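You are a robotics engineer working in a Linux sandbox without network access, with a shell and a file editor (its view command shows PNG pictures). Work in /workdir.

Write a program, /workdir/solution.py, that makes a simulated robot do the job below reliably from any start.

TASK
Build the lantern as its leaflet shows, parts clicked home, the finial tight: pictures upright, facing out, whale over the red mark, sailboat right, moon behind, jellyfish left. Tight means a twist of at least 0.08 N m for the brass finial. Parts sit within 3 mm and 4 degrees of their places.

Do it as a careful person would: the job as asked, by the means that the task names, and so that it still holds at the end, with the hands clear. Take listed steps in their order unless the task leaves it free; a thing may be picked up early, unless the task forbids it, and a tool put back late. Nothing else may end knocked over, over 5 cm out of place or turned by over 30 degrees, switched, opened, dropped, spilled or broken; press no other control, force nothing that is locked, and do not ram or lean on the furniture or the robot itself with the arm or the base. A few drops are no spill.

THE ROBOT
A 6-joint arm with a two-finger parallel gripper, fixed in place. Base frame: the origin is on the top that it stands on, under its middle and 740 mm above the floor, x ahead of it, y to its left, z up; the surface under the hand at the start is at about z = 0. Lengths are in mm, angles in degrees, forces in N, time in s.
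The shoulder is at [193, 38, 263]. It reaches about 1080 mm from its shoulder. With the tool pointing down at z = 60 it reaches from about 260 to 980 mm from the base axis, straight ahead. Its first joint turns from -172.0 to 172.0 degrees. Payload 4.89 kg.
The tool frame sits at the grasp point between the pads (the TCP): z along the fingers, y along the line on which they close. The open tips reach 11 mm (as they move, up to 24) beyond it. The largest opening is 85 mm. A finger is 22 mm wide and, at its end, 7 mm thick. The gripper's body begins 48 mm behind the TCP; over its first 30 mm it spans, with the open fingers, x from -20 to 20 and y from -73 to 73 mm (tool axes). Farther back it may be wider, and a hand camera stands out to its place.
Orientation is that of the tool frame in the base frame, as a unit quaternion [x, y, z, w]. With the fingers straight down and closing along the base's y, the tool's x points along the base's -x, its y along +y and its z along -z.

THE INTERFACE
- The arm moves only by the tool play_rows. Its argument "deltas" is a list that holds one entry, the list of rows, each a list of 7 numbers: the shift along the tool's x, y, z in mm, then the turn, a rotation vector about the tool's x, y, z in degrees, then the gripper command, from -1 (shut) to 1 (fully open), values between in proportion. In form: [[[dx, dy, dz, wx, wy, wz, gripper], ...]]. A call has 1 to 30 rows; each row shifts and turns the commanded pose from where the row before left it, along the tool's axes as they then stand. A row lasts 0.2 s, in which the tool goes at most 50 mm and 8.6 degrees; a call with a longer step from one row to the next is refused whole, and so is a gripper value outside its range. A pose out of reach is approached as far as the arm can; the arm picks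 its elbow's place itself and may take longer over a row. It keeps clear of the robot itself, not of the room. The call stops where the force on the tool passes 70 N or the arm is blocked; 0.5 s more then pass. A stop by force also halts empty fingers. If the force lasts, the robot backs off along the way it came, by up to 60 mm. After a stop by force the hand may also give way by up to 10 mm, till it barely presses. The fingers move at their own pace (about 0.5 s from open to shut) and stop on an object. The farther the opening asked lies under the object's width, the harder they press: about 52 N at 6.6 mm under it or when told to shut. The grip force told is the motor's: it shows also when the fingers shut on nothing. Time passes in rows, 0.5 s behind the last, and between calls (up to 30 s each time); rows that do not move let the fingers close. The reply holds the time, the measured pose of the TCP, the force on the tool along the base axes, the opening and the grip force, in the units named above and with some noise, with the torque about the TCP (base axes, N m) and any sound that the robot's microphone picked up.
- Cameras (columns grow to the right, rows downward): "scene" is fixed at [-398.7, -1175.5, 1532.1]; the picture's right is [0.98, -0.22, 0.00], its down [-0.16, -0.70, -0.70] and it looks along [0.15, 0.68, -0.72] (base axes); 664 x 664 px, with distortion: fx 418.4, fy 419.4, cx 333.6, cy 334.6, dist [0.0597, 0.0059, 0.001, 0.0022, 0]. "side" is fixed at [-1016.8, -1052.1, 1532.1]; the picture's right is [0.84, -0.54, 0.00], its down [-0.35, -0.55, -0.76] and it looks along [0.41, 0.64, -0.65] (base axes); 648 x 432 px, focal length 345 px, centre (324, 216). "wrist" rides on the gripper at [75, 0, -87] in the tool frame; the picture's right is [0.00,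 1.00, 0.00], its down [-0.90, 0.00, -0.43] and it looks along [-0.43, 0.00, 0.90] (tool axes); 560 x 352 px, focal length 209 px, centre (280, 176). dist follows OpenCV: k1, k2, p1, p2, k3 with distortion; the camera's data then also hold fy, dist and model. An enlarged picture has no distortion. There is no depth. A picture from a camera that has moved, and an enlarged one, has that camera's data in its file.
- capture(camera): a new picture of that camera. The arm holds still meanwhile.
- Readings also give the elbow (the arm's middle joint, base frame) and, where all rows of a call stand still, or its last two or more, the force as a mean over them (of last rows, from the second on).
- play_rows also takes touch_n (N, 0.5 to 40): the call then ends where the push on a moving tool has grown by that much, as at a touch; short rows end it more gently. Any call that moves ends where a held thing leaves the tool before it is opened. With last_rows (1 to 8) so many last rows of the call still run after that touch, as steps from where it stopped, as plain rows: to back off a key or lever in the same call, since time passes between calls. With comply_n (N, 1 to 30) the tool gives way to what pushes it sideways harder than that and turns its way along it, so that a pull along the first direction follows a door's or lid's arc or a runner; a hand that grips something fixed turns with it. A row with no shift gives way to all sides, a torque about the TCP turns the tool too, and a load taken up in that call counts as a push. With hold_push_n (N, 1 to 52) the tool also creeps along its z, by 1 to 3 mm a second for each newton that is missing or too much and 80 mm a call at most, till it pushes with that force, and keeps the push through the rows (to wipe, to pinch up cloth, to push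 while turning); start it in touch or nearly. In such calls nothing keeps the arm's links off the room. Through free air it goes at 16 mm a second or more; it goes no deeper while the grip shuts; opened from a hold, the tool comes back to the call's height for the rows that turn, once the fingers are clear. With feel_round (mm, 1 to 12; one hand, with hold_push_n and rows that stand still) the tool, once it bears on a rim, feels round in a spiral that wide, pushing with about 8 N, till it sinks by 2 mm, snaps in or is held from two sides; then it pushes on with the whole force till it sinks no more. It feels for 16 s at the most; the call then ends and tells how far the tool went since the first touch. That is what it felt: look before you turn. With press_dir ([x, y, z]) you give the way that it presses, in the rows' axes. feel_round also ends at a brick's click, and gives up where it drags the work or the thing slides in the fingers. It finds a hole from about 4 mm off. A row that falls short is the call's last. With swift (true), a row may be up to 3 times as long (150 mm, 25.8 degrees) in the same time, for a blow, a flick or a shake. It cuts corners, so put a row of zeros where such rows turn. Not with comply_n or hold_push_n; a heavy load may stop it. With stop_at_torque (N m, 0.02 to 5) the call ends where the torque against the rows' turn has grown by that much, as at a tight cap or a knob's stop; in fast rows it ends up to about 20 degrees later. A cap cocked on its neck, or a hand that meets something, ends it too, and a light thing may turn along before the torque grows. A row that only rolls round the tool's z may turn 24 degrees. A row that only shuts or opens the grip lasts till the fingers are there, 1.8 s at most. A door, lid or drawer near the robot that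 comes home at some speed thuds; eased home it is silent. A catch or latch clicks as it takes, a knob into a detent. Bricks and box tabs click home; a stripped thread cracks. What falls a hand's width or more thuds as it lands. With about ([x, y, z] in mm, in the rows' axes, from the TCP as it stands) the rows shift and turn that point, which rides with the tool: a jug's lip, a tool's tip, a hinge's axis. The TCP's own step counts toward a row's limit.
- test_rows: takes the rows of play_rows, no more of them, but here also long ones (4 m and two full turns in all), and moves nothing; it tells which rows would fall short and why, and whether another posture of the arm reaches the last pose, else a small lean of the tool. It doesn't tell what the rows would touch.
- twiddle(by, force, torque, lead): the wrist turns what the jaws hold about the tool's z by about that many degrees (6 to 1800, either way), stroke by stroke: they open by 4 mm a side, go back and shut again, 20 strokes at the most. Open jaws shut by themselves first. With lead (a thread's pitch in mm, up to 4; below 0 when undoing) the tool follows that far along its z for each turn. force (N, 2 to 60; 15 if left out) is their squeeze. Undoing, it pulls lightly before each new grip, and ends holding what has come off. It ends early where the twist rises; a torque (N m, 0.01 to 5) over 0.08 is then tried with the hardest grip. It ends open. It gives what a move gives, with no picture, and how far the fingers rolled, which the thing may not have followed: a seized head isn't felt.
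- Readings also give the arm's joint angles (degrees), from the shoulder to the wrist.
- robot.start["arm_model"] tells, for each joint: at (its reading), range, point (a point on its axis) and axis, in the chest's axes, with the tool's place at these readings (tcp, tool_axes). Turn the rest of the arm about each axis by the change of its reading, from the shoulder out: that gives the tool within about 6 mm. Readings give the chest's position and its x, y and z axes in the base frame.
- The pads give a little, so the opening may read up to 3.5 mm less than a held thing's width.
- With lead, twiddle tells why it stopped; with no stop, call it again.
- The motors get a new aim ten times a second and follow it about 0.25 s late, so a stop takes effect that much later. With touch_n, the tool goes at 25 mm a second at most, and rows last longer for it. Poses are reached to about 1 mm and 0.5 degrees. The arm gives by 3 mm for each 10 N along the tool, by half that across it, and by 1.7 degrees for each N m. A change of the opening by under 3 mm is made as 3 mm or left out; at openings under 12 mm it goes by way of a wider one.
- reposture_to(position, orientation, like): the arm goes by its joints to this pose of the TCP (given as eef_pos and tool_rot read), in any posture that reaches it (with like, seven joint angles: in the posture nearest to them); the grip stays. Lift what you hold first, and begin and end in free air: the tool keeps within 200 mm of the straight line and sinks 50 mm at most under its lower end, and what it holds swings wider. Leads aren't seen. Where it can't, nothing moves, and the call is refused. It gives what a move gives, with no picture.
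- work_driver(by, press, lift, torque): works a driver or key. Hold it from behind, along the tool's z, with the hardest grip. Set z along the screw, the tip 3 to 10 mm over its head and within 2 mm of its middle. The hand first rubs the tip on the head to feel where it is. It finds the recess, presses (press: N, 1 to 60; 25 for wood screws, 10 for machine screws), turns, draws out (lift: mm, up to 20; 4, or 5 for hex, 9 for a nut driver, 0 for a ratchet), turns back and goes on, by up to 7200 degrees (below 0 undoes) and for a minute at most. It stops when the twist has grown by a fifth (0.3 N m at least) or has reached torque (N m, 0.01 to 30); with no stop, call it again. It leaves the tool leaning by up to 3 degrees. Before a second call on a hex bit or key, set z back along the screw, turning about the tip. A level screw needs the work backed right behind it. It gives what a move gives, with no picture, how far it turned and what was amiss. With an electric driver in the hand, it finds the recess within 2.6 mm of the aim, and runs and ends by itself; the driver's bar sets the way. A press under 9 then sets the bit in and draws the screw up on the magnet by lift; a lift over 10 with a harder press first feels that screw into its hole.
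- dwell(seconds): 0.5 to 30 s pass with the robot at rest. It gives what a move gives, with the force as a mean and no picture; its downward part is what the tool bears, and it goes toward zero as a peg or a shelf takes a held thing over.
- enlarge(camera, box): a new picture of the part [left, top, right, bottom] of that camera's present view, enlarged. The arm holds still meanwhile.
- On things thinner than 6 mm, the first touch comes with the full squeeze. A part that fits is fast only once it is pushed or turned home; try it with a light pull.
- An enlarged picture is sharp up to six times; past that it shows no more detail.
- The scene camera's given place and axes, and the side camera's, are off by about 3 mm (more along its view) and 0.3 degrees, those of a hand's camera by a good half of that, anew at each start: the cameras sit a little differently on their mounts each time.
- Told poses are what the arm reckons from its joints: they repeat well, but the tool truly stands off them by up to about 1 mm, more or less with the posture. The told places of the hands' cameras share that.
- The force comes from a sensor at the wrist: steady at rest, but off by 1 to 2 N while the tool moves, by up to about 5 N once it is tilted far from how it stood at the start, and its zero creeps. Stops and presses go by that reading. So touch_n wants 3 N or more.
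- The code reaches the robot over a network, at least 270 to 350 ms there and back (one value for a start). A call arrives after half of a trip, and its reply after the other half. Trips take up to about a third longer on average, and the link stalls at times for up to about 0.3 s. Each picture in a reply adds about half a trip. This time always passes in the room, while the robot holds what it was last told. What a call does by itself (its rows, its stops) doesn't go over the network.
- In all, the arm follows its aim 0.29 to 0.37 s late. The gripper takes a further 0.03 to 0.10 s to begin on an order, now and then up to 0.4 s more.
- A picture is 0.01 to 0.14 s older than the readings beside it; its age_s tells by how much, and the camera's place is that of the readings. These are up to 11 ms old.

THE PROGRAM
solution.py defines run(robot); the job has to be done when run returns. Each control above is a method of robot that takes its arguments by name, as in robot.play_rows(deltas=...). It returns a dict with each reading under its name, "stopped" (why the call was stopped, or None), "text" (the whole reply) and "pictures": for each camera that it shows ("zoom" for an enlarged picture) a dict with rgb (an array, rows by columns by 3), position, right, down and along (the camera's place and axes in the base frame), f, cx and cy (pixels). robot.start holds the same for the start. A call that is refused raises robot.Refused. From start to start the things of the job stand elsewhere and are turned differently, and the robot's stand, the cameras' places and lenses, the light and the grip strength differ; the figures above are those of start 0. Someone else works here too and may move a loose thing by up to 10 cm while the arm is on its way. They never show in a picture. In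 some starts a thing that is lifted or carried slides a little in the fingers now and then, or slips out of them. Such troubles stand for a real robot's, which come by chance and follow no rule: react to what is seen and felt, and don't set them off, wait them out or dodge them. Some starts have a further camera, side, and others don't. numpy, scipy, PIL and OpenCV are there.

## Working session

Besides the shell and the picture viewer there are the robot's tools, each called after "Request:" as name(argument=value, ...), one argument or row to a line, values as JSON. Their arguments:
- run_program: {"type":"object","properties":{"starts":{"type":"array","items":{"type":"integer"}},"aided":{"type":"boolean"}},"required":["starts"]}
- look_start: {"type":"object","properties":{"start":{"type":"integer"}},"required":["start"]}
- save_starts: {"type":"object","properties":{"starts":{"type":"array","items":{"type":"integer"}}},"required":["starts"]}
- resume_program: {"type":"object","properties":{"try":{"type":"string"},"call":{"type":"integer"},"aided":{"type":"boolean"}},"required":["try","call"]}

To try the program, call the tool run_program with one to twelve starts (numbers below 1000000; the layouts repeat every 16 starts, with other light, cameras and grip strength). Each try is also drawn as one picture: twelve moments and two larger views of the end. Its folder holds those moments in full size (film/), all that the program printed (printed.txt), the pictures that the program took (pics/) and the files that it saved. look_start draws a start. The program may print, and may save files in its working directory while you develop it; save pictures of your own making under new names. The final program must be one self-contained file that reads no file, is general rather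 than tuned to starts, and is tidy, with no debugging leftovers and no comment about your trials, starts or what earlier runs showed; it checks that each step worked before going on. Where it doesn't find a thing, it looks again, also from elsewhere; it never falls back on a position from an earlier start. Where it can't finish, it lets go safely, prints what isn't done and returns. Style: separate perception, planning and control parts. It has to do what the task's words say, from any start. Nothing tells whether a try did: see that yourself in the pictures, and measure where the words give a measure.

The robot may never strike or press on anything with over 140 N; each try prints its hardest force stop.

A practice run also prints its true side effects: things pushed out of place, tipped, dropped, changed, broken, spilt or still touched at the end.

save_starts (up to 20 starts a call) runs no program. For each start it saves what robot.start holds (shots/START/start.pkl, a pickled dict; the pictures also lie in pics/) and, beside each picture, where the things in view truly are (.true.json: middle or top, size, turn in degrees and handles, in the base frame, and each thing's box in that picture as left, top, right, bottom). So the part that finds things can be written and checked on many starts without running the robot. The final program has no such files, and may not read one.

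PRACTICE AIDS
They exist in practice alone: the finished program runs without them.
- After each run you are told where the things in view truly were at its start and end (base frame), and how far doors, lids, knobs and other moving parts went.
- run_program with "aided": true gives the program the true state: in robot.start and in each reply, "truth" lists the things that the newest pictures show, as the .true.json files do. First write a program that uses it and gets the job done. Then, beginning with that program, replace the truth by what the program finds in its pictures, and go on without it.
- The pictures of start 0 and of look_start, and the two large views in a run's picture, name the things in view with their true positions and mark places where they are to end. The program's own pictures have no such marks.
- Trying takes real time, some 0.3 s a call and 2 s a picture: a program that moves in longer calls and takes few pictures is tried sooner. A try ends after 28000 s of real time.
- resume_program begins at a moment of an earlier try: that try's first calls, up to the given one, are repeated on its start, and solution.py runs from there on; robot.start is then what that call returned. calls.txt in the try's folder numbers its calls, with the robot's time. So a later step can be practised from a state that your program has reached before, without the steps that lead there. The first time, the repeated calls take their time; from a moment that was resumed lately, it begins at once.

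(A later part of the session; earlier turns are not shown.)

```bash
cd /workdir/dev; cat src/f_planning.py src/g_control.py
```

```text
# ----------------------------------------------------------------------------
# Planning
# ----------------------------------------------------------------------------

COLUMN = np.array([60.0, 0.0, 263.0])   # the first joint's axis, at the shoulder's height
WRIST_OFFSET, TOOL_LENGTH = 134.0, 242.0
MAX_LEAN = 68.0         # of the tool, from straight down
MAX_SWING = 108.0       # of the first joint, before the shoulder meets the robot's pillar
STAND_OFF = 45.0        # from where the hand comes in to a grip, along its fingers
LOOSE_HEIGHT = 68.0     # a loose part that has been moved unseen may stand this high


def pointing_down(yaw):
    """At yaw 0 the camera is on the -x side of the hand."""
    return turn(Z, yaw) @ np.diag([-1.0, 1.0, -1.0])


def lean_of(tool):
    return np.degrees(np.arccos(np.clip(-tool[..., 2, 2], -1, 1)))


def wrist_of(position, along):
    """The wrist's centre, the elbow's axis and the direction of the last link but one."""
    centre = position - TOOL_LENGTH * along
    dx, dy = centre[..., 0] - COLUMN[0], centre[..., 1] - COLUMN[1]
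    bearing = np.arctan2(dy, dx) - np.arcsin(np.minimum(1.0, WRIST_OFFSET / np.hypot(dx, dy)))
    axis = np.stack([-np.sin(bearing), np.cos(bearing), 0 * bearing], -1)
    return centre, axis, unit(np.cross(along, axis))


def roll_of(tool):
    """The angle of the arm's last joint."""
    link = wrist_of(tool[..., :3, 3], tool[..., :3, 2])[2]
    return np.degrees(np.arctan2((link * tool[..., :3, 1]).sum(-1), -(link * tool[..., :3, 0]).sum(-1)))


def strain(tool):
    """How awkward a pose (or each of many) is for the arm; infinite if the joints can't take it."""
    centre, axis, link = wrist_of(tool[..., :3, 3], tool[..., :3, 2])
    lean, swung = lean_of(tool), np.degrees(np.arccos(axis[..., 1]))
    stretch = np.linalg.norm(centre - 100 * link - WRIST_OFFSET * axis - COLUMN, axis=-1)
    possible = ((np.abs(roll_of(tool)) < 172) & (np.abs((tool[..., :3, 2] * axis).sum(-1)) < 0.85)
                & (lean < MAX_LEAN) & (swung < MAX_SWING) & (stretch > 145) & (stretch < 800))
    return np.where(possible, lean ** 2 / 40 + 10 * np.maximum(0.0, swung - MAX_SWING + 4), np.inf)


def links_clear(tool, relief):
    """Whether the wrist's links stay clear of the things."""
    centre, axis, link = wrist_of(tool[:3, 3], tool[:3, 2])
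    joints = np.array([centre - 100 * link - k * axis for k in (-12, 40, 90, 140, 180)])
    return relief.lack(joints[:, None] + grid((-40, 0, 40), (-40, 0, 40), (-60,)), "wide").max() < 0


def line(start, goal, step):
    """Poses along a straight way. The last joint turns evenly, and so never through its stop."""
    lean = rotvec(swing(start[:3, 2], goal[:3, 2]))
    first, last = roll_of(start), roll_of(goal)
    count = max(1, int(np.ceil(np.linalg.norm(goal[:3, 3] - start[:3, 3]) / step)))
    while True:
        poses = [start]
        for share in np.arange(1, count + 1) / count:
            position = start[:3, 3] + share * (goal[:3, 3] - start[:3, 3])
            along = turn(lean, share * np.linalg.norm(lean)) @ start[:3, 2]
            x = -turn(along, first + share * (last - first)) @ wrist_of(position, along)[2]
            poses.append(pose(position, np.c_[x, np.cross(along, x), along]))
        largest = max(np.linalg.norm(rotvec(a[:3, :3].T @ b[:3, :3])) for a, b in zip(poses, poses[1:]))
        if largest < 8.3:
            return poses[1:]
        count = int(count * largest / 8.3) + 1


WRIST_SKIN = np.vstack([solid.skin(14.0) for solid in WRIST])


@functools.lru_cache(maxsize=None)
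def finger_skin(opening):
    return np.vstack([solid.skin(3.0) for solid in fingers(opening)[:4]] + [s.skin(6.0) for s in fingers(opening)[4:]])


def headroom_lacking(tool, relief, opening, load=None, floor=0.0):
    """How far the hand with its load has to rise to be well clear of everything, and of a floor."""
    points = [WRIST_SKIN, finger_skin(round(opening))]
    if load is not None:
        points.append(apply(load.T, load.shape.skin))
    points = apply(tool, np.vstack(points))
    return max(relief.lack(points, "wide"), floor - points[:, 2].min()) + 12.0


def route(start, goal, relief, openings, load=None):
    """Corners of a way: up as far as the things in between call for, across, and down."""
    def at_height(tool, z):
        return shifted(tool, (z - tool[2, 3]) * Z)

    floor = LOOSE_HEIGHT if np.linalg.norm((goal - start)[:2, 3]) > 60 else 0.0
    level = max(headroom_lacking(tool, relief, opening, load, floor) for opening in set(openings)
                for tool in [at_height(start, 0)] + line(at_height(start, 0), at_height(goal, 0), 12.0))
    return [at_height(start, max(level, start[2, 3])), at_height(goal, max(level, goal[2, 3])), goal]


def viewpoint(target, distance, yaw, aside=0.0, ahead=12.0):
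    """The tool pose from which the camera sees the target ahead of its nadir and to its side."""
    R = pointing_down(yaw)
    sight = unit([-np.tan(np.radians(ahead)), np.tan(np.radians(aside)), 1.0])
    return pose(target - R @ (CAMERA + distance * sight), R)


def easy_yaw(point, yaw, period):
    """Of the yaws that differ by the period, the one that suits the wrist and keeps the camera off the leaflet."""
    def effort(option):
        roll = roll_of(pose(point, pointing_down(option)))
        return abs(roll + 50) + 1000 * (abs(roll) > 160)
    return min(yaw + np.arange(0, 360, period), key=effort)


def stereo_views(things, obstacles, relief, yaws):
    """Two tool poses from which the camera sees much of the things, from different sides.

    The first of the yaws is kept unless another one gives a much better sight.
    """
    corners = np.vstack([apply(thing.T, thing.shape.corners) for thing in things])
    target, radius = (corners.min(0) + corners.max(0)) / 2, np.linalg.norm(np.ptp(corners, axis=0)) / 2
    points = apply(things[0].T, things[0].shape.skin[::len(things[0].shape.skin) // 60 + 1])
    pairs = []
    for yaw in yaws:
        options = []
        for aside in (-27, 27, -14, 14, 0, -38, 38):
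            distance = max(170, 115 + 1.5 * radius)
            while headroom_lacking(viewpoint(target, distance, yaw, aside), relief, 85) > 0:
                distance += 10
            tool = viewpoint(target, distance, yaw, aside)
            hidden = np.any([thing.hides(points, apply(tool, CAMERA)) for thing in obstacles], axis=0)
            if abs(roll_of(tool)) < 173:
                options.append((hidden.mean() + distance / 1500, aside, tool))
        pairs += [(a[0] + b[0] + abs(abs(a[1] - b[1]) - 54) / 300 + abs(a[1] + b[1]) / 1000 + 0.3 * (yaw != yaws[0]),
                   [a[2], b[2]]) for a, b in itertools.combinations(options, 2) if abs(a[1] - b[1]) > 20]
    return [pair for _, pair in sorted(pairs, key=lambda entry: entry[0])]


class Pinch:
    """Two opposite faces of a part that the pads can take.

    centre lies between them, axis is their normal and face their half width and height.
    The tips may reach as far as depth beyond the centre.
    """

    def __init__(self, centre, axis, width, face, depth, final=True):
        self.centre, self.axis, self.width, self.depth, self.final = np.array(centre), axis, width, depth, final
        spread = grid(np.linspace(-face[0], face[0], 5), np.arange(-face[1], face[1] + 0.1))
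        self.face = self.centre + spread[:, :1] * np.cross(Z, axis) + spread[:, 1:] * Z
        self.cell = 2 * face[0] / 5

    def grip(self, lean):
        """The tool's pose in the part's frame. At a lean of 0 the fingers come from the part's top."""
        along = turn(self.axis, lean) @ -Z
        return pose(self.centre + (self.depth - tip_depth(self.width)) * along,
                    np.c_[np.cross(self.axis, along), self.axis, along])

    def area(self, grip):
        """How much of a face the pad covers."""
        x, _, z = apply(inverse(grip), self.face).T
        tip = tip_depth(self.width)
        return self.cell * np.sum((np.abs(x) < 11) & (z < tip) & (z > tip - 36))


def directions(count):
    return [turn(Z, 360 * k / count) @ X for k in range(count)]


PINCHES = {
    PUCK: [Pinch((0, 0, 10), axis, 42, (2, 9), -0.6) for axis in directions(ROUND)]
    + [Pinch((0, 0, 10), axis, 42, (2, 9), 9, False) for axis in directions(ROUND)],
    POST: [Pinch((0, 0, z), axis, 14, (7, 14), 10, z > 30) for z in (82, 55, 30) for axis in directions(4)],
    PANEL: [Pinch((0, 0, 75), axis, 3, (20, 13), 10) for axis in (X, -X)]
    + [Pinch((0, 0, z), axis, PANEL_WIDTH, (1.5, 12), 10, False) for axis in (Y, -Y) for z in (75, 58, 30, 13)],
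    FRAME: [Pinch((x, y, 4.5), sign * unit((x, y, 0)), FRAME_BAR, (20, 4.5), 9)
            for x, y in sides(54 - FRAME_BAR / 2) for sign in (1, -1)],
    ROOF: [Pinch((0, 0, 44), axis, 26, (13, 7), 5.5) for axis in directions(4)],
    FINIAL: [Pinch((0, 0, 10), axis, 22, (2, 4.5), 7) for axis in directions(ROUND)],
}
LEAST_AREA = {PUCK: 20, POST: 70, PANEL: 3, FRAME: 110, ROOF: 180, FINIAL: 18}


class Transfer:
    """A way to take a part and put it somewhere: the grip, and the openings before and after."""

    def __init__(self, part, target, grip, width, opening, release, effort):
        self.part, self.target, self.grip, self.effort = part, target, grip, effort
        self.width, self.opening, self.release = width, opening, release

    @property
    def pick(self):
        return self.part.T @ self.grip

    @property
    def place(self):
        return self.target @ self.grip


def stood_off(tool, distance=STAND_OFF):
    return tool @ pose((0, 0, -distance))


class Planner:
    """Plans how one kind of part can be moved among the things of a relief."""

    def __init__(self, shape, relief):
        self.shape, self.relief, self.accesses = shape, relief, {}
        kinds = list(itertools.product(PINCHES[shape], range(-180, 180, 9)))
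        self.pinches = [pinch for pinch, _ in kinds]
        self.grips = np.array([pinch.grip(lean) for pinch, lean in kinds])
        self.dislike = np.array([0.5 * abs(pinch.centre[2] - self.pinches[0].centre[2]) for pinch in self.pinches])
        # A final grip puts the part into its seat. All but a post are taken squarely from their top for that.
        self.final = np.array([pinch.final and (lean == 0 or shape is POST) for pinch, lean in kinds])

    def hand_clear(self, tool, opening):
        return (self.relief.lack(apply(tool, WRIST_SKIN), "wide") < -2
                and self.relief.lack(apply(tool, finger_skin(opening))) < 0.2)

    def access(self, T, k):
        """For grip k on the part at this pose: how far the tips stay back, and the opening. None if it is barred."""
        key = (T.tobytes(), k)
        if key not in self.accesses:
            tool = T @ self.grips[k]
            self.accesses[key] = self._access(T, self.pinches[k], self.grips[k]) if links_clear(tool, self.relief) else None
        return self.accesses[key]

    def _access(self, T, pinch, grip):
        spare = -0.2 if self.shape is PANEL else 0.8
        tips = np.vstack([finger_skin(min(85, round(pinch.width + gap))) for gap in (0, 8)])
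        tips, back = tips[tips[:, 2] > tip_depth(pinch.width) - 25], 0.0
        for _ in range(4):
            lack = (self.relief.lack(apply(T @ stood_off(grip, back), tips)) + spare) / -(T @ grip)[2, 2]
            if lack < 0.1:
                break
            back += lack
        grip = stood_off(grip, back)
        if lack > 0.1 or pinch.area(grip) < LEAST_AREA[self.shape]:
            return None
        for opening in (min(85, round(pinch.width + gap)) for gap in (18, 13, 8)):
            if all(self.hand_clear(stood_off(T @ grip, way), opening) for way in (0.3, 15, 30, 45)):
                own = apply(inverse(grip), self.shape.skin)
                fits = all(solid.distance(own).min() > 0.5 for solid in fingers(round(pinch.width))[4:] + WRIST)
                return (back, opening) if fits else None
        return None

    def pick_efforts(self, part):
        """The effort of each grip, things in the way aside."""
        picks = part.T @ self.grips
        cant = np.abs(picks[:, 2, 1])
        return np.where(cant < 0.62, strain(picks) + 150 * cant + 0.1 * np.abs(roll_of(picks) + 50) + self.dislike, np.inf)

    def freedom(self, part):
        """In how many ways the part can be gripped."""
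        return sum(bool(self.access(part.T, k)) for k in np.flatnonzero(self.pick_efforts(part) < 150))

    def transfers(self, part, targets, final=False):
        """Yields workable transfers to any of the targets, the easiest first."""
        part = part.levelled()
        efforts = self.pick_efforts(part)
        usable = np.flatnonzero(np.isfinite(efforts) & (self.final | (not final)))
        if len(targets) > 50:
            usable = np.array([k for k in usable if self.access(part.T, k)], int)
        picks, places = part.T @ self.grips[usable], np.reshape(targets, (-1, 1, 4, 4)) @ self.grips[usable]
        spin = np.degrees(np.arccos(np.clip((picks[:, :3, 1] * places[..., :3, 1]).sum(-1), -1, 1)))
        way = np.linalg.norm(picks[:, :3, 3] - places[..., :3, 3], axis=-1)
        efforts = efforts[usable] + strain(places) + 0.15 * spin + 0.03 * way
        options = np.argwhere(np.isfinite(efforts) & (np.abs(places[..., 2, 1]) < 0.1))
        for t, g in options[np.argsort(efforts[tuple(options.T)])]:
            k, width = usable[g], self.pinches[usable[g]].width
            there = self.access(targets[t], k)
            here = there and self.access(part.T, k)
            if here:
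                yield Transfer(part, targets[t], stood_off(self.grips[k], max(here[0], there[0])), width,
                               here[1], min(there[1], width + 13), efforts[t, g])

    def detours(self, part, rests, stands, seats):
        """Transfers to resting places from which the part can go on to a stand or its seat, the easiest first.

        After them come those to where it can be gripped in the most ways.
        """
        firsts, plans = {}, []
        for transfer in self.transfers(part, rests):
            if firsts.setdefault(transfer.target.tobytes(), transfer) is transfer:
                there = Thing(self.shape, transfer.target)
                onward = next(itertools.chain(self.transfers(there, seats, True), self.transfers(there, stands)), None)
                plans += [(transfer.effort + 2 * onward.effort, transfer)] if onward else []
            if len(plans) > 14 or len(firsts) > 150:
                break
        yield from (transfer for _, transfer in sorted(plans, key=lambda plan: plan[0]))
        yield from sorted(firsts.values(), key=lambda transfer: -self.freedom(Thing(self.shape, transfer.target)))

    def drags(self, part, rests):
        """Yields tool poses with the shut tips on the part, and shifts that slide it to where it can be taken."""
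        def clear(tool):
            return strain(tool) < 60 and links_clear(tool, self.relief) and self.hand_clear(tool, 0)

        skin, top = apply(part.T, self.shape.skin), Relief([part], part.middle)
        spots = np.unique(np.round((skin - part.middle)[:, :2] / 14) * 14, axis=0) + part.middle[:2]
        spots = [spot for spot in spots if top.lack(np.array([[*spot, 0.0]]), "inner") > 0]
        tips = finger_skin(0)[finger_skin(0)[:, 2] > tip_depth(0) - 8]
        tools = [pose((*spot, 0), turn(axis, lean) @ pointing_down(yaw)) for spot in spots for yaw in range(0, 360, 45)
                 for axis, lean in [(X, 0)] + [(axis, 25) for axis in directions(4)]]
        tools = [stood_off(tool, tip_depth(0)) for tool in tools]
        tools = [shifted(tool, top.lack(apply(tool, tips), "exact") * Z) for tool in tools]
        tools.sort(key=lambda tool: strain(tool) + np.linalg.norm(apply(tool, tip_depth(0) * Z) - part.middle))
        tools = list(itertools.islice((tool for tool in tools if clear(tool) and clear(stood_off(tool))), 30))
        for shift in (way * direction for way in (25, 50, 80, 120, 170) for direction in directions(12)):
            sweep = np.linspace(0, 1, int(np.linalg.norm(shift) / 6) + 1)[1:, None] * shift
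            if self.relief.lack(skin + sweep[:, None], "inner").max() < 1.0:
                tool = next((tool for tool in tools if all(clear(shifted(tool, by)) for by in sweep[::-3])), None)
                moved = Thing(self.shape, shifted(part.T, shift)).at_rest(self.relief).levelled()
                if tool is not None and self.freedom(moved) > 1 and any(self.transfers(moved, rests)):
                    yield tool, shift


def free_spots(shape, relief, jig, near, count):
    """Level places with room for the part, near a point and apart from each other."""
    size = 2 * int(max(0.7 * shape.radius, 24)) + 1
    kernel = np.ones((size, size), np.uint8)
    high, low = cv2.dilate(relief.exact, kernel), cv2.erode(relief.exact, kernel)
    crowd = cv2.dilate(relief.exact, np.ones((size + 70, size + 70), np.uint8))
    spots = apply(jig.T, grid(np.arange(-150, 141, 10), np.arange(-370, 281, 10), [0]))
    x, y = np.round(spots[:, :2] - relief.origin).astype(int).T
    spots[:, 2] = high[x, y]
    effort = np.linalg.norm(spots - near, axis=1) + 2 * crowd[x, y]
    usable = (high[x, y] - low[x, y] < 0.5) & (high[x, y] < jig.T[2, 3] + 1)
    chosen = []
    for spot in spots[usable][np.argsort(effort[usable])]:
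        if len(chosen) < count and all(np.linalg.norm(spot - other) > 55 for other in chosen):
            chosen.append(spot)
    return chosen


def resting_places(shape, relief, spots):
    """Poses in which the shape rests at one of the spots, turned all ways."""
    poses = []
    for spot, tilt, yaw in itertools.product(spots, shape.rests, range(0, 360, 30)):
        R = turn(Z, yaw) @ turn(Y, tilt)
        below = (shape.corners @ R.T)[:, 2].min()
        poses.append(pose(spot - (R @ shape.middle) * (1, 1, 0) - below * Z, R))
    return [T for T in poses if relief.lack(apply(T, shape.skin), "wide") < 0.5]


# ----------------------------------------------------------------------------
# Control
# ----------------------------------------------------------------------------

class Hand:
    """Moves, grips and looks. It keeps track of the pose that the arm has been told: its aim."""

    def __init__(self, robot):
        self.robot = robot
        self.order = 85.0           # the opening asked of the fingers
        self.load = None            # the held part, in the tool frame
        self.width = 0.0            # its width between the pads
        self.clicks = 0
        self.read(robot.start)
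        picture = robot.start["pictures"]["wrist"]
        self.told_mount = self.mount = inverse(self.pose) @ told_place(picture)
        self.lens = View(picture, self.pose, self.opening, self.mount)

    def read(self, reply, aim=None):
        self.pose = pose(reply["eef_pos"], Rotation.from_quat(reply["tool_rot"]).as_matrix())
        self.force, self.opening = np.array(reply["ft_force"], float), reply["opening"]
        self.stopped = reply["stopped"] or ("out of reach" if "out of reach" in reply["text"] else "")
        self.aim = self.pose if aim is None or self.stopped else aim
        self.clicks += bool(re.search(r"heard:.*(snap|click)", reply["text"]))
        note_reply(self, reply)  # DEV
        if self.load is not None and ("left the tool" in self.stopped or self.opening < 0.5 * self.width):
            place, self.load = self.load.moved(self.pose), None
            raise Dropped(place)

    def rows(self, poses):
        steps = [inverse(a) @ b for a, b in zip([self.aim] + poses, poses)]
        order = np.clip(self.order / 42.5 - 1, -1, 1)
        return [[float(v) for v in (*step[:3, 3], *rotvec(step[:3, :3]), order)] for step in steps]

    def play(self, poses, **options):
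        """Runs through the poses. Returns whether the arm was stopped on its way."""
        for first in range(0, len(poses), 30):
            part = poses[first:first + 30]
            self.read(self.robot.play_rows(deltas=[self.rows(part)], **options), part[-1])
            if self.stopped:
                return True
        return False

    def can_reach(self, corners):
        """Asks the robot whether the straight ways through these poses are in reach."""
        legs = [line(a, b, 50.0) for a, b in zip([self.aim] + corners, corners) if np.abs(a - b).max() > 0.003]
        stride = next(n for n in itertools.count(1) if sum(-(-len(leg) // n) for leg in legs) <= 30)
        rows = self.rows([tool for leg in legs for tool in leg[::-stride][::-1]])
        try:
            return not rows or "would fall short" not in self.robot.test_rows(deltas=[rows])["text"]
        except self.robot.Refused:
            return False

    def move(self, *corners, step=None):
        """A move through free air that ends at rest."""
        step, poses = step or (40.0 if self.load is None else 22.0), []
        for start, goal in zip((self.aim,) + corners, corners):
            if np.abs(start - goal).max() > 0.002:
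                way = [start] + line(start, goal, step)
                poses += way[1:-1] + line(way[-2], goal, 0.4 * step) + [goal]
        poses += [corners[-1]] * (2 if len(poses) > 3 else 1)
        if self.play(poses):
            raise Trouble("a move fell short: " + self.stopped)
        error = self.pose[:3, 3] - self.aim[:3, 3]
        if np.linalg.norm(error) > 2.5 or angle_between(self.pose[:3, 0], self.aim[:3, 0]) > 1:
            self.aim = self.pose
        else:
            self.aim = shifted(self.aim, 0.4 * error)

    def settle(self, goal, point=(0, 0, 0)):
        """Goes to a pose nearby, and corrects a point of the tool that stays too far off sideways."""
        self.move(goal, step=10.0)
        for _ in range(3):
            error = apply(goal, point) - apply(self.pose, point)
            if np.linalg.norm(error[:2]) < 0.55:
                break
            self.move(shifted(self.aim, 0.8 * error))

    def feel(self, by, force, step):
        """Shifts the tool until it meets something. Returns how far it stayed short."""
        goal = self.pose[:3, 3] + by
        count = int(np.ceil(np.linalg.norm(by) / step))
        self.play([shifted(self.aim, by * k / count) for k in range(1, count + 1)], touch_n=force)
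        return float((goal - self.pose[:3, 3]) @ unit(by))

    def nudge(self, by):
        self.play([shifted(self.aim, by)])

    def press(self, way, limit, zero, steps=18):
        """Pushes along the way, giving way sideways, until a click or the limit. Returns whether it clicked."""
        clicks, inward = self.clicks, unit((COLUMN - self.pose[:3, 3]) * (1, 1, 0))
        for _ in range(steps):
            force = self.force - zero
            push = -force @ way
            if self.clicks > clicks or push > limit or self.stopped and push > limit - 15 > 0:
                break
            depth = np.clip(0.3 * (limit + 2 - push), 1.0, 3.0)
            self.nudge(depth * way + 0.12 * (force + push * way) + 0.15 * depth * inward * (push > 5))
        self.relax(zero)
        return self.clicks > clicks

    def relax(self, zero):
        """Gives way until the tool hardly bears on anything."""
        for _ in range(5):
            force = self.pose[:3, :3].T @ (self.force - zero)
            if np.linalg.norm(force) < 4:
                break
            self.nudge(self.pose[:3, :3] @ (force * (0.13, 0.13, 0.27)))

    def grip(self, opening):
        self.order = opening
        self.play([self.aim])

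    def let_go(self, opening):
        self.load = None
        self.grip(opening)

    def twiddle(self, by, torque, lead):
        """Turns what stands between the fingers. Returns by how much."""
        reply = self.robot.twiddle(by=by, force=15, torque=torque, lead=lead)
        self.read(reply)
        return reply.get("fingers rolled", 0.0)

    def look(self, points=None):
        """A picture of the hand camera, enlarged around the points if any are given."""
        if points is None:
            reply = self.robot.capture(camera="wrist")
            picture = reply["pictures"]["wrist"]
        else:
            full = self.lens.size
            uv = np.clip(self.lens.project(apply(self.lens.tool @ inverse(self.pose), points)), 0, full)
            size = full * np.clip(np.max(np.ptp(uv, axis=0) / full), 0.17, 1.0)
            corner = np.clip((uv.min(0) + uv.max(0) - size) / 2, 0, full - size)
            reply = self.robot.enlarge(camera="wrist", box=[int(round(v)) for v in (*corner, *(corner + size))])
            picture = reply["pictures"]["zoom"]
        note_picture(self, reply, picture)  # DEV
        self.pose = pose(self.pose[:3, 3], told_place(picture)[:3, :3] @ self.told_mount[:3, :3].T)
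        return View(picture, self.pose, self.opening, self.mount)
```

```bash
cd /workdir/dev; cat src/h_job.py
```

```text
class Step:
    """A part's place on its support, how deep it goes in from the first touch, and whether it clicks."""

    def __init__(self, name, shape, support, seat, entry, clicks=False):
        self.name, self.shape, self.support = name, shape, support
        self.seat, self.entry, self.clicks = seat, entry, clicks


STEPS = [Step("LED puck", PUCK, "base", pose((0, 0, SOCKET_FLOOR)), 10, True)]
STEPS += [Step(f"post {k + 1}", POST, "base", pose((*at, SOCKET_FLOOR)), 10, True) for k, at in enumerate(four(PITCH))]
STEPS += [Step(picture + " panel", PANEL, "base", upright(turn(Z, yaw) @ (PITCH, 0, BASE_HEIGHT), yaw),
               SOCKET_FLOOR + POST_LENGTH - BASE_HEIGHT)
          for picture, yaw in (("whale", 180), ("sailboat", -90), ("moon", 0), ("jellyfish", 90))]
STEPS += [Step("top frame", FRAME, "base", pose((0, 0, SOCKET_FLOOR + POST_SHOULDER)), 7),
          Step("roof", ROOF, "top frame", pose((0, 0, FRAME_HEIGHT - ROOF_SPIGOT)), ROOF_SPIGOT, True),
          Step("finial", FINIAL, "roof", pose((0, 0, ROOF_BOSS)), ROOF_HEIGHT - ROOF_BOSS)]

HOLDERS = {POST: (POST_HOLES, 9), PANEL: (PANEL_SLOTS, 15), FRAME: ([FRAME_REST], 0)}   # places and depth
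OFFSETS = [(0, 0), (0, 0)] + [(r * x, r * y) for r in (1.1, 2.2) for x, y in sides(1) + four(0.8)]
RISES = (35, 45)        # how far above its seat a panel that is held by its edges is let go
TIGHT = 0.125           # N m
THREAD_PITCH = 1.0


def around(things, margin):
    """Points that frame the things in a picture."""
    corners = np.vstack([apply(thing.T, thing.shape.corners) for thing in things])
    return np.vstack([corners + margin * side * axis for axis in (X, Y) for side in (1, -1)])


class Scene:
    """Knows where the things are, takes the hand about among them and looks for them."""

    def __init__(self, hand):
        self.hand = hand
        self.parts = {}         # where each thing was last seen; a held or lost one is left out
        self.lost_at = {}       # where a part left the fingers
        self.read = set()       # the panels whose pose is known from their picture
        self.built = []         # the parts that are in the lantern

    @property
    def jig(self):
        return self.parts["jig"]

    def known(self, *but):
        return [Thing(KEEP_OUT, self.jig.T)] + [part for name, part in self.parts.items() if name not in but]

    def relief(self, *but):
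        return Relief(self.known(*but), self.jig.middle)

    def seat_of(self, step):
        return Thing(step.shape, self.parts[step.support].T @ step.seat)

    def vacant(self, places, *but):
        return [place for place in places if all(other.shape is not place.shape or other.error(place)[0] > 25
                                                 for other in self.known(*but))]

    def holders(self, shape, *but):
        """The jig's free places for this kind of part."""
        return self.vacant([Thing(shape, self.jig.T @ pose(place)) for place in HOLDERS.get(shape, [()])[0]], *but)

    def seats(self, shape, *but):
        """The lantern's free places for this kind of part."""
        return self.vacant([self.seat_of(step) for step in STEPS if step.shape is shape], *but)

    def way_to(self, goal, opening=85):
        return route(self.hand.aim, goal, self.relief(), (self.hand.opening, opening), self.hand.load)

    def travel(self, goal, opening=None):
        hand = self.hand
        opening = hand.order if opening is None else opening
        up, across, down = self.way_to(goal, opening)
        if opening == hand.order:
            hand.move(up, across, down)
        else:
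            if up[2, 3] > hand.aim[2, 3] + 1:
                hand.move(up)
            hand.order = opening
            hand.move(across, down)

    def find_base(self):
        """Looks from where the hand is, from above anything roof-coloured, then all round the robot."""
        hand, height = self.hand, 360.0
        picture = hand.robot.start["pictures"]["scene"]
        room = View(picture, np.eye(4), 0, told_place(picture))
        _, _, stats, centres = cv2.connectedComponentsWithStats(colour_mask(room.rgb, ROOF).astype(np.uint8))
        hints = room.at_height(centres[1:][np.argsort(-stats[1:, cv2.CC_STAT_AREA])][:8], 30.0)
        bearings = [np.arctan2(y, x) for x, y, _ in hints if 300 < np.hypot(x, y) < 950][:2]
        here = np.arctan2(hand.pose[1, 3], hand.pose[0, 3])
        bearings += sorted(np.radians(np.arange(-90, 91, 22.5)), key=lambda b: abs(b - here))
        score, base = search_base(hand.lens)
        note("find base", score, base)  # DEV
        for bearing in bearings:
            if score > 0.55:
                break
            spot = np.array([600 * np.cos(bearing), 600 * np.sin(bearing), height])
            goal = pose(spot, pointing_down(np.degrees(bearing) + 60))
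            for swing_by in (0, 15, 30):
                clear = turned(hand.aim, turn(Z, -np.sign(here) * swing_by), COLUMN)
                corners = [clear, shifted(clear, (height - clear[2, 3]) * Z), goal]
                if hand.can_reach(corners):
                    hand.move(*corners)
                    score, base = search_base(hand.look())
                    break
            note("find base", score, base)  # DEV
        if score <= 0.55:
            raise Stuck("the base is nowhere to be seen")
        return base

    def survey(self):
        """Measures the base and the camera's mount, then finds the other parts."""
        hand, base = self.hand, self.find_base()
        self.parts = {"jig": Thing(JIG, base.T), "base": base}
        views = []
        for distance, spin, aside, ahead in [(330, 0, 20, 8), (240, -90, 0, 14), (330, -180, -20, 8),
                                             (240, -180, 0, 14), (240, 0, 0, 14)]:
            self.travel(viewpoint(base.middle, distance, yaw_of(base.T) + spin, aside, ahead), 85)
            views.append(hand.look(around([base], 22)))
        hand.mount, base = calibrate(base, views, hand.told_mount)
        keep("calibrate", views, base)  # DEV
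        note("mount", hand.mount[:3, 3], rotvec(hand.mount[:3, :3] @ hand.told_mount[:3, :3].T), agreement(base, views))  # DEV
        if agreement(base, views) < FAIR:
            raise Stuck("the base could not be measured")
        wide = self.overviews(0)
        jig = fit(Thing(JIG, base.T), views + wide, (2, 2, 0.01, 0.01, 0.01, 1), 2.0, [base], pivot=base.middle)
        keep("survey", wide, jig)  # DEV
        self.parts = {"jig": jig, "base": base, "top frame": Thing(FRAME, jig.T @ pose(FRAME_REST))}
        self.parts.update({f"post {k + 1}": Thing(POST, jig.T @ pose(at)) for k, at in enumerate(POST_HOLES)})
        self.parts.update({f"panel {k + 1}": Thing(PANEL, jig.T @ pose(at)) for k, at in enumerate(PANEL_SLOTS)})
        for name, shape in (("roof", ROOF), ("finial", FINIAL), ("LED puck", PUCK)):
            for score, part in search_table(shape, wide, self.known(), jig)[:1]:
                note("survey", name, score, part)  # DEV
                if score > 0.3:
                    self.parts[name] = part

    def overviews(self, round_, near=None):
        """Pictures of the whole work area, or of its part near a point; other ones in each round."""
        if near is None:
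            places = [(-40, 0), (-40, 170), (-20, -260)] if round_ % 2 == 0 else [(40, -330), (-110, -100), (50, 130)]
            places = apply(self.jig.T, np.c_[places, np.zeros(3)])
        else:
            places = near + 20 * self.jig.T[:3, 0] + np.array(directions(3)) @ turn(Z, 60 * (round_ + 1)) * 85
        views = []
        for place in places:
            goal = pose((*place[:2], 250 + 15 * round_), pointing_down(easy_yaw(place, yaw_of(self.jig.T), 360)))
            goal = shifted(goal, max(0.0, headroom_lacking(goal, self.relief(), 85)) * Z)
            if self.hand.can_reach(self.way_to(goal)):
                self.travel(goal, 85)
                views.append(self.hand.look(None if near is None else near + grid((-130, 130), (-170, 170), [0])))
        return views

    def close_views(self, name, things):
        """Two enlarged pictures of a part, from different sides."""
        part, hand = things[0], self.hand
        if part.shape is PANEL and tilt_of(part.T) % 150 < 30:
            yaws = [easy_yaw(part.middle, yaw_of(part.T) + 90, 180)]
        else:
            yaws = [yaw_of(self.jig.T) + spin for spin in (0, 90, -90, 180)]
        for first, second in stereo_views(things, self.known(name), self.relief(), yaws)[:12]:
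            if np.linalg.norm(second - hand.aim) < np.linalg.norm(first - hand.aim):
                first, second = second, first
            if hand.can_reach(self.way_to(first) + route(first, second, self.relief(), (85,))):
                views = []
                for goal in (first, second):
                    self.travel(goal, 85)
                    views.append(hand.look(around(things, 14)))
                return views
        return []

    def refit(self, support, views, leeway, loose=()):
        """Measures a support anew, with what is built on it. Returns how it has moved."""
        posts = [name for name in self.built if support == "base" and self.parts[name].shape is POST]
        group = [self.parts[name] for name in [support] + posts]
        others = self.known(support, *posts) + list(loose)
        motion = fit_together(group, views, (leeway, leeway, 0.03, 0.005, 0.005, 0.3 * leeway), 1.2, others)
        score = agreement(group[0].moved(motion), views, others + group[1:])
        note("support", support, score, group[0].moved(motion), "by", apply(motion, group[0].middle) - group[0].middle)  # DEV
        if score < 0.7 * FAIR:
            return np.eye(4)
        for name in {"base": ["base"] + self.built, "jig": []}.get(support, [support]):
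            self.parts[name] = self.parts[name].moved(motion)
        return motion

    def examine(self, step, name, guess):
        """Measures a part from close by. Returns it with the pictures, or None if it isn't there."""
        self.parts[name] = guess
        at_lantern = np.linalg.norm((guess.middle - self.parts["base"].middle)[:2]) < 60
        views = self.close_views(name, [guess, self.parts[step.support]] if at_lantern else [guess])
        if views and at_lantern:
            self.refit(step.support, views, 2.0)
        del self.parts[name]
        if not views:
            return None
        score, part = measure(guess, views, self.known(), self.relief(), self.holders(step.shape) + self.seats(step.shape))
        note("examine", name, score, part, "guess", guess)  # DEV
        keep("examine " + name, views, part, self.known())  # DEV
        twin = any(other.shape is part.shape and other.error(part)[0] < 6 for other in self.parts.values())
        return (part, views) if score > FAIR and not twin else None

    def guesses(self, step):
        """Yields names and poses under which the part may be found: the last known first, then those of a search."""
        near = self.lost_at.get(step.name)
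        if step.name in self.parts:
            near = self.parts[step.name].middle
            yield step.name, self.parts[step.name]
        elif step.shape is PANEL and near is None:
            yield from [(name, part) for name, part in self.parts.items() if name.startswith("panel")]
        for round_, near in enumerate([None] * 2 if near is None else [near * (1, 1, 0)] * 2 + [None] * 2):
            views = self.overviews(round_, near)
            likely = self.holders(step.shape) + self.seats(step.shape)
            found = search_table(step.shape, views, self.known(), self.jig, likely, near) if views else []
            keep("search " + step.name, views, found[0][1] if found else None, self.known())  # DEV
            note("search", step.name, *[x for f in found[:3] for x in f])  # DEV
            tried = []
            for score, part in found:
                if score > 0.3 and len(tried) < 2 and all(part.error(other)[0] > 15 for other in tried):
                    tried.append(part)
                    yield step.name, part

    def locate(self, step):
        """The step's part, freshly measured, with the pictures of it."""
        for name, guess in self.guesses(step):
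            found = self.examine(step, name, guess)
            if found:
                part, views = found
                if step.shape is PANEL:
                    picture, part = read_panel(part, views, self.known(), guess)
                    if picture:
                        name = picture + " panel"
                        self.read.add(name)
                self.parts[name] = part
                if name == step.name:
                    return part, views
            self.read.discard(step.name)
        raise Stuck(f"the {step.name} is nowhere to be seen")


class Builder:
    """Works through the leaflet's steps."""

    def __init__(self, robot):
        self.hand = Hand(robot)
        self.scene = Scene(self.hand)
        self.transfer = None    # the one under way
        self.failed = []        # tool poses of the grips that came to nothing
        self.fastened = set()

    def choose(self, transfers, relief):
        """The first of the transfers that the arm can carry out, or None. One that failed before comes last."""
        def alike(a, b):
            return np.linalg.norm((a - b)[:3, 3]) < 10 and np.linalg.norm(rotvec(a[:3, :3].T @ b[:3, :3])) < 20

        def reachable(tool, way):
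            if not any(alike(tool, other) for other in refused) and self.hand.can_reach(way):
                return True
            refused.append(tool)
            return False

        refused, fallback = [], None
        for transfer in itertools.islice(transfers, 300):
            repeated = any(alike(transfer.pick, tool) for tool in self.failed)
            if repeated and fallback:
                continue
            load = Thing(transfer.part.shape, inverse(transfer.grip))
            there = self.scene.way_to(stood_off(transfer.pick), transfer.opening) + [transfer.pick]
            onward = route(transfer.pick, transfer.place, relief, (transfer.width,), load) + [stood_off(transfer.place)]
            if reachable(transfer.pick, there) and reachable(transfer.place, there + onward):
                if not repeated:
                    return transfer
                fallback = transfer
        return fallback

    def plan(self, step, part):
        """The part's next transfer: into the lantern if it can, or else to a place that brings it nearer to that.

        If it can't be gripped, the answer is a tool pose and a shift with which to drag it, or None.
        """
        def flipped(poses, flips):
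            return [T @ turned(np.eye(4), R, shape.middle) for T in poses for R in flips]

        scene, shape, relief = self.scene, step.shape, self.scene.relief(step.name)
        planner, seats, mouths = Planner(shape, relief), scene.seat_of(step).twins(), []
        rests = resting_places(shape, relief, free_spots(shape, relief, scene.jig, part.middle, 10))
        stands = [T for T in rests if tilt_of(T) < 1]
        stands += [T for place in scene.holders(shape, step.name) for T in place.twins()]
        if shape is PANEL:
            # Taken by its edges, a panel can only be started in its grooves. If unread, either end may be its top.
            ends = HALF_TURNS[:1] if step.name in scene.read else HALF_TURNS[::2]
            mouths = flipped([shifted(seats[0], rise * Z) for rise in RISES], ends)
            stands += [shifted(bay.T, rise * Z) for bay in scene.seats(PANEL, step.name) for rise in RISES]
            stands = flipped(flipped(stands, ends), HALF_TURNS[:2])
            seats = seats if step.name in scene.read else []
        for transfers in (planner.transfers(part, seats, True), planner.transfers(part, mouths),
                          planner.transfers(part, stands), planner.detours(part, rests, mouths + stands, seats)):
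            transfer = self.choose(transfers, relief)
            if transfer:
                return transfer
        for tool, shift in planner.drags(part, rests):
            if self.hand.can_reach(scene.way_to(stood_off(tool), 0) + [tool, shifted(tool, shift)]):
                return tool, shift
        return None

    def pick(self, name, transfer, views):
        """Looks once more from just above the part, grips it and lifts it a little."""
        hand, scene = self.hand, self.scene
        self.transfer, known = transfer, scene.known(name)
        scene.travel(stood_off(transfer.pick), transfer.opening)
        view = hand.look(around([transfer.part], 8))
        part = fit(transfer.part, views + [view], (0.7, 0.7, 0.3, 0.1, 0.1, 0.3), 1.2, known)
        note("pick", name, agreement(part, [view], known), part, "tool", transfer.pick, transfer.opening)  # DEV
        keep("pick " + name, [view], part, known)  # DEV
        good, total = confirmed_edges(part, [view], known)
        if good < 0.6 * FAIR * (total - 20):
            raise Trouble(f"the {name} is no longer where it was")
        goal = part.T @ transfer.grip
        hand.settle(stood_off(goal, 35))
        short = hand.feel(hand.pose[:3, 2] * (inverse(hand.pose) @ goal)[2, 3], 8, 5.0)
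        if short < 2.5:
            hand.grip(transfer.width - 3 if transfer.width == PANEL_WIDTH else 0)
        if short >= 2.5 or not -2.7 < hand.opening - transfer.width < 2.5:
            hand.grip(transfer.opening)
            hand.move(stood_off(hand.aim))
            raise Trouble(f"the fingers did not get hold of the {name}")
        planned, seen = Thing(part.shape, inverse(transfer.grip)), part.moved(inverse(hand.pose))
        hand.width, hand.load = transfer.width, planned.moved(pose((seen.middle - planned.middle) * (1, 0, 1)))
        del scene.parts[name]
        hand.move(shifted(hand.aim, 20 * (part.T[:3, 2] if tilt_of(part.T) < 20 else Z)), step=10.0)

    def take_aim(self, support):
        """Looks at the held part, which may have slid, and at the support under it."""
        hand, scene, transfer = self.hand, self.scene, self.transfer
        view = hand.look(around([hand.load.moved(hand.pose)], 10))
        score, held = measure_held(hand.load.moved(hand.pose), view, scene.known())
        note("hold", score, held, held.moved(inverse(hand.pose)).T[:3, 3], "prior", hand.load.T[:3, 3], rotvec(held.moved(inverse(hand.pose)).T[:3, :3] @ hand.load.T[:3, :3].T))  # DEV
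        keep("hold", [view], held, scene.known())  # DEV
        hand.load = held.moved(inverse(hand.pose))
        if support:
            wider = hand.look(around([held, Thing(held.shape, transfer.target)], 45))
            transfer.target = scene.refit(support, [view, wider], 0.7, [held]) @ transfer.target

    def height(self):
        """How far the held part is above its target."""
        return float((self.hand.pose @ self.hand.load.T - self.transfer.target)[2, 3])

    def sink(self, entry, enough, zero):
        """Feels the held part down, slowly at the mouth of its place. Returns whether it got low enough."""
        hand = self.hand
        for _ in range(6):
            if self.height() > entry - 12:
                hand.feel(-(self.height() - max(entry - 14, -5)) * Z, 4, 0.8)
            else:
                hand.feel(-(self.height() + 5) * Z, 6, 3.0)
            reached = self.height()
            note("sink", reached, hand.stopped[:20])  # DEV
            if hand.stopped and reached > enough:
                hand.press(-Z, 4 if hand.load.shape is PANEL and reached > entry - 14 else 10, zero, steps=4)
                if self.height() > max(reached - 1.2, enough):
                    return False
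            elif reached < enough:
                return True
        return False

    def lower(self, support, entry, enough):
        """Lowers the held part until it is less than enough above its target, trying about if it catches.

        Returns the force that the sensor reads with the part hanging free.
        """
        def tool_at(height, offset=(0, 0)):
            target = self.transfer.target
            return shifted(target, height * Z + target[:3, :2] @ offset) @ inverse(hand.load.T)

        hand = self.hand
        self.scene.travel(tool_at(entry + 14))
        for offset in OFFSETS if entry else OFFSETS[:1]:
            self.take_aim(support)
            hand.settle(tool_at(entry + 3, offset), hand.load.T[:3, 3])
            zero = hand.force
            note("lower", offset, apply(hand.pose, hand.load.T[:3, 3]) - self.transfer.target[:3, 3])  # DEV
            if self.sink(entry, enough, zero):
                return zero
            hand.move(shifted(hand.aim, (entry + 10 - self.height()) * Z), step=8.0)
        raise Trouble("the part would not go in")

    def release(self, name, opening):
        hand = self.hand
        self.scene.parts[name] = hand.load.moved(hand.pose)
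        hand.let_go(opening)
        hand.move(stood_off(hand.aim), step=15.0)

    def put_in(self, step):
        """Sets the held part into the lantern and pushes it home."""
        hand, clicks = self.hand, self.hand.clicks
        zero = self.lower(step.support, step.entry, step.entry - 2 if step.shape is FINIAL else 3.5)
        if step.clicks and hand.clicks == clicks:
            hand.press(-Z, 56, zero)
        elif self.height() > 1 and step.shape is not FINIAL:
            hand.press(-Z, 10, zero, steps=4)
        note("put", step.name, self.height(), hand.clicks - clicks)  # DEV
        if step.clicks and hand.clicks > clicks:
            self.fastened.add(step.name)
        self.release(step.name, self.transfer.release)

    def stage(self, step, part, views):
        """Stands the part up in a free place, or failing that lays it down where it is easier to take."""
        name, shape, scene = step.name, step.shape, self.scene
        spots = free_spots(shape, scene.relief(name), scene.jig, part.middle)
        holders = [place.T @ upright((0, 0, 0), yaw) for place in scene.holders(shape, name)
                   for yaw in range(0, 360, 180 if shape is PANEL else 90)]
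        choices = [(holders, HOLDERS[shape][1])] if holders else []
        choices += [([T for spot in spots for T in resting_at(shape, spot, tilt)], 0)
                    for tilt in shape.rests if abs(tilt) <= 90]
        for targets, entry in choices:
            transfer = self.choose(name, part, targets, False)
            if transfer:
                note("stage", name, Thing(shape, transfer.target), "tool", transfer.place)  # DEV
                self.pick(name, transfer, views)
                self.lower("jig" if entry else None, entry, 5.0)
                self.release(name, transfer.release)
                return
        raise Stuck(f"there is no way to get hold of the {name}")

    def press_home(self, step, part):
        """Presses on a part's top with the finger tips; on the roof, to both sides of its stud."""
        hand = self.hand
        opening, height = (11, ROOF_BOSS) if step.shape is ROOF else (0, step.shape.corners[:, 2].max())
        top = apply(part.T, (0, 0, height))
        goal = pose(top + tip_depth(opening) * Z, pointing_down(easy_yaw(top, yaw_of(part.T), 90)))
        self.scene.travel(stood_off(goal, 20), opening)
        hand.settle(stood_off(goal, 14))
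        zero = hand.force
        hand.feel(-18 * Z, 5, 2.0)
        if hand.press(-Z, 62, zero):
            self.fastened.add(step.name)
        hand.move(stood_off(goal, 30))

    def screw_on(self, step, finial):
        """Turns the finial, which sits on its stud, until two tries in a row find it tight."""
        hand, lowest = self.hand, self.scene.seat_of(step).T[2, 3]
        foot, tight = finial.T[:3, 3].copy(), 0

        def gripping(R):
            return pose(foot + (4 + tip_depth(22)) * Z, R)

        goal = gripping(pointing_down(easy_yaw(foot, yaw_of(self.scene.jig.T), 360)))
        self.scene.travel(stood_off(goal, 25), 36)
        for _ in range(10):
            hand.settle(goal)
            rolled = hand.twiddle(600, TIGHT, THREAD_PITCH)
            note("twiddle", rolled, hand.stopped)  # DEV
            tight = tight + 1 if "torque asked" in hand.stopped else 0
            if tight > 1 and rolled < 20 or hand.opening < 10:
                break
            foot[2] = max(lowest, foot[2] - THREAD_PITCH * rolled / 360)
            goal = gripping(swing(hand.pose[:3, 2], -Z) @ hand.pose[:3, :3])
        if tight > 1:
            self.fastened.add(step.name)
        hand.grip(40)
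        hand.move(stood_off(hand.aim), step=15.0)

    def set_aside(self, step):
        """Puts a held part back where it was taken, or else down on a free spot."""
        hand, scene, transfer = self.hand, self.scene, self.transfer
        try:
            hand.move(shifted(hand.aim, 15 * Z), step=8.0)
            held_in = [place for place in scene.holders(step.shape) if place.error(transfer.part)[0] < 4]
            transfer.target = transfer.part.T
            self.lower("jig" if held_in else None, HOLDERS[step.shape][1] if held_in else 0, 5.0)
        except Dropped:
            raise
        except Trouble:
            held = hand.load.moved(hand.pose)
            for spot in free_spots(step.shape, scene.relief(), scene.jig, held.middle, 1):
                below = held.middle[2] - apply(held.T, held.shape.corners)[:, 2].min()
                scene.travel(shifted(hand.pose, spot + (below + 25) * Z - held.middle))
            hand.feel(-40 * Z, 5, 3.0)
        self.release(step.name, transfer.opening)

    def advance(self, step, pressed):
        """Looks at a part and does what it needs next. Returns whether it is in its place for good."""
        scene = self.scene
        part, views = scene.locate(step)
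        seat = scene.seat_of(step)
        distance, angle = part.error(seat)
        aside = np.linalg.norm((part.middle - seat.middle)[:2])
        note("STEP", step.name, "error", distance, angle)  # DEV
        needs_fastening = step.clicks or step.shape is FINIAL
        if distance < 2.4 and angle < 3.2 and (step.name in self.fastened or not needs_fastening or len(pressed) > 1):
            scene.parts[step.name] = seat if step.shape is POST else part
            return True
        if needs_fastening and aside < 3 and distance < step.entry - 2 and angle < 7 and len(pressed) < 3:
            pressed.append(distance)
            (self.screw_on if step.shape is FINIAL else self.press_home)(step, part)
            return False
        self.fastened.discard(step.name)
        unread = step.shape is PANEL and step.name not in scene.read
        transfer = None if unread else self.choose(step.name, part, seat.twins(), True)
        if transfer:
            pressed.clear()
            self.pick(step.name, transfer, views)
            self.put_in(step)
        else:
            self.stage(step, part, views)
        return False

    def install(self, step):
        """Works on one part until a look shows it in its place, fastened."""
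        hand, scene, pressed = self.hand, self.scene, []
        for _ in range(16):
            self.transfer = None
            try:
                try:
                    if self.advance(step, pressed):
                        scene.built.append(step.name)
                        return
                except Trouble as trouble:
                    note("TROUBLE", step.name, trouble)  # DEV
                    if self.transfer:
                        self.failed.append(self.transfer.pick)
                    if hand.load is not None:
                        self.set_aside(step)
                    if isinstance(trouble, Dropped):
                        raise
            except Dropped as drop:
                note("DROPPED", step.name, drop.args[0])  # DEV
                print(f"The {step.name} left the fingers; looking for it.")
                scene.read.discard(step.name)
                scene.lost_at[step.name] = drop.args[0].middle
                hand.play(line(hand.aim, shifted(hand.aim, 70 * Z), 20.0))
        raise Stuck(f"the {step.name} could not be put in its place")

    def withdraw(self):
        """Lets go of anything still held, as low as can be, and takes the hand up and clear."""
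        hand = self.hand
        if hand.load is not None:
            hand.load = None
            hand.feel(-(hand.pose[2, 3] - 20) * Z, 5, 5.0)
            hand.grip(min(85, hand.opening + 15))
        hand.play(line(hand.aim, shifted(hand.aim, max(0.0, 340 - hand.aim[2, 3]) * Z), 25.0))
        hand.grip(85)


def run(robot):
    builder = Builder(robot)
    try:
        builder.scene.survey()
        for step in STEPS:
            builder.install(step)
        print("The lantern is built.")
    except (Trouble, Stuck, robot.Refused) as trouble:
        print(f"Stopped: {trouble}.")
        print("Not done: " + ", ".join(step.name for step in STEPS if step.name not in builder.scene.built))
    builder.withdraw()
```

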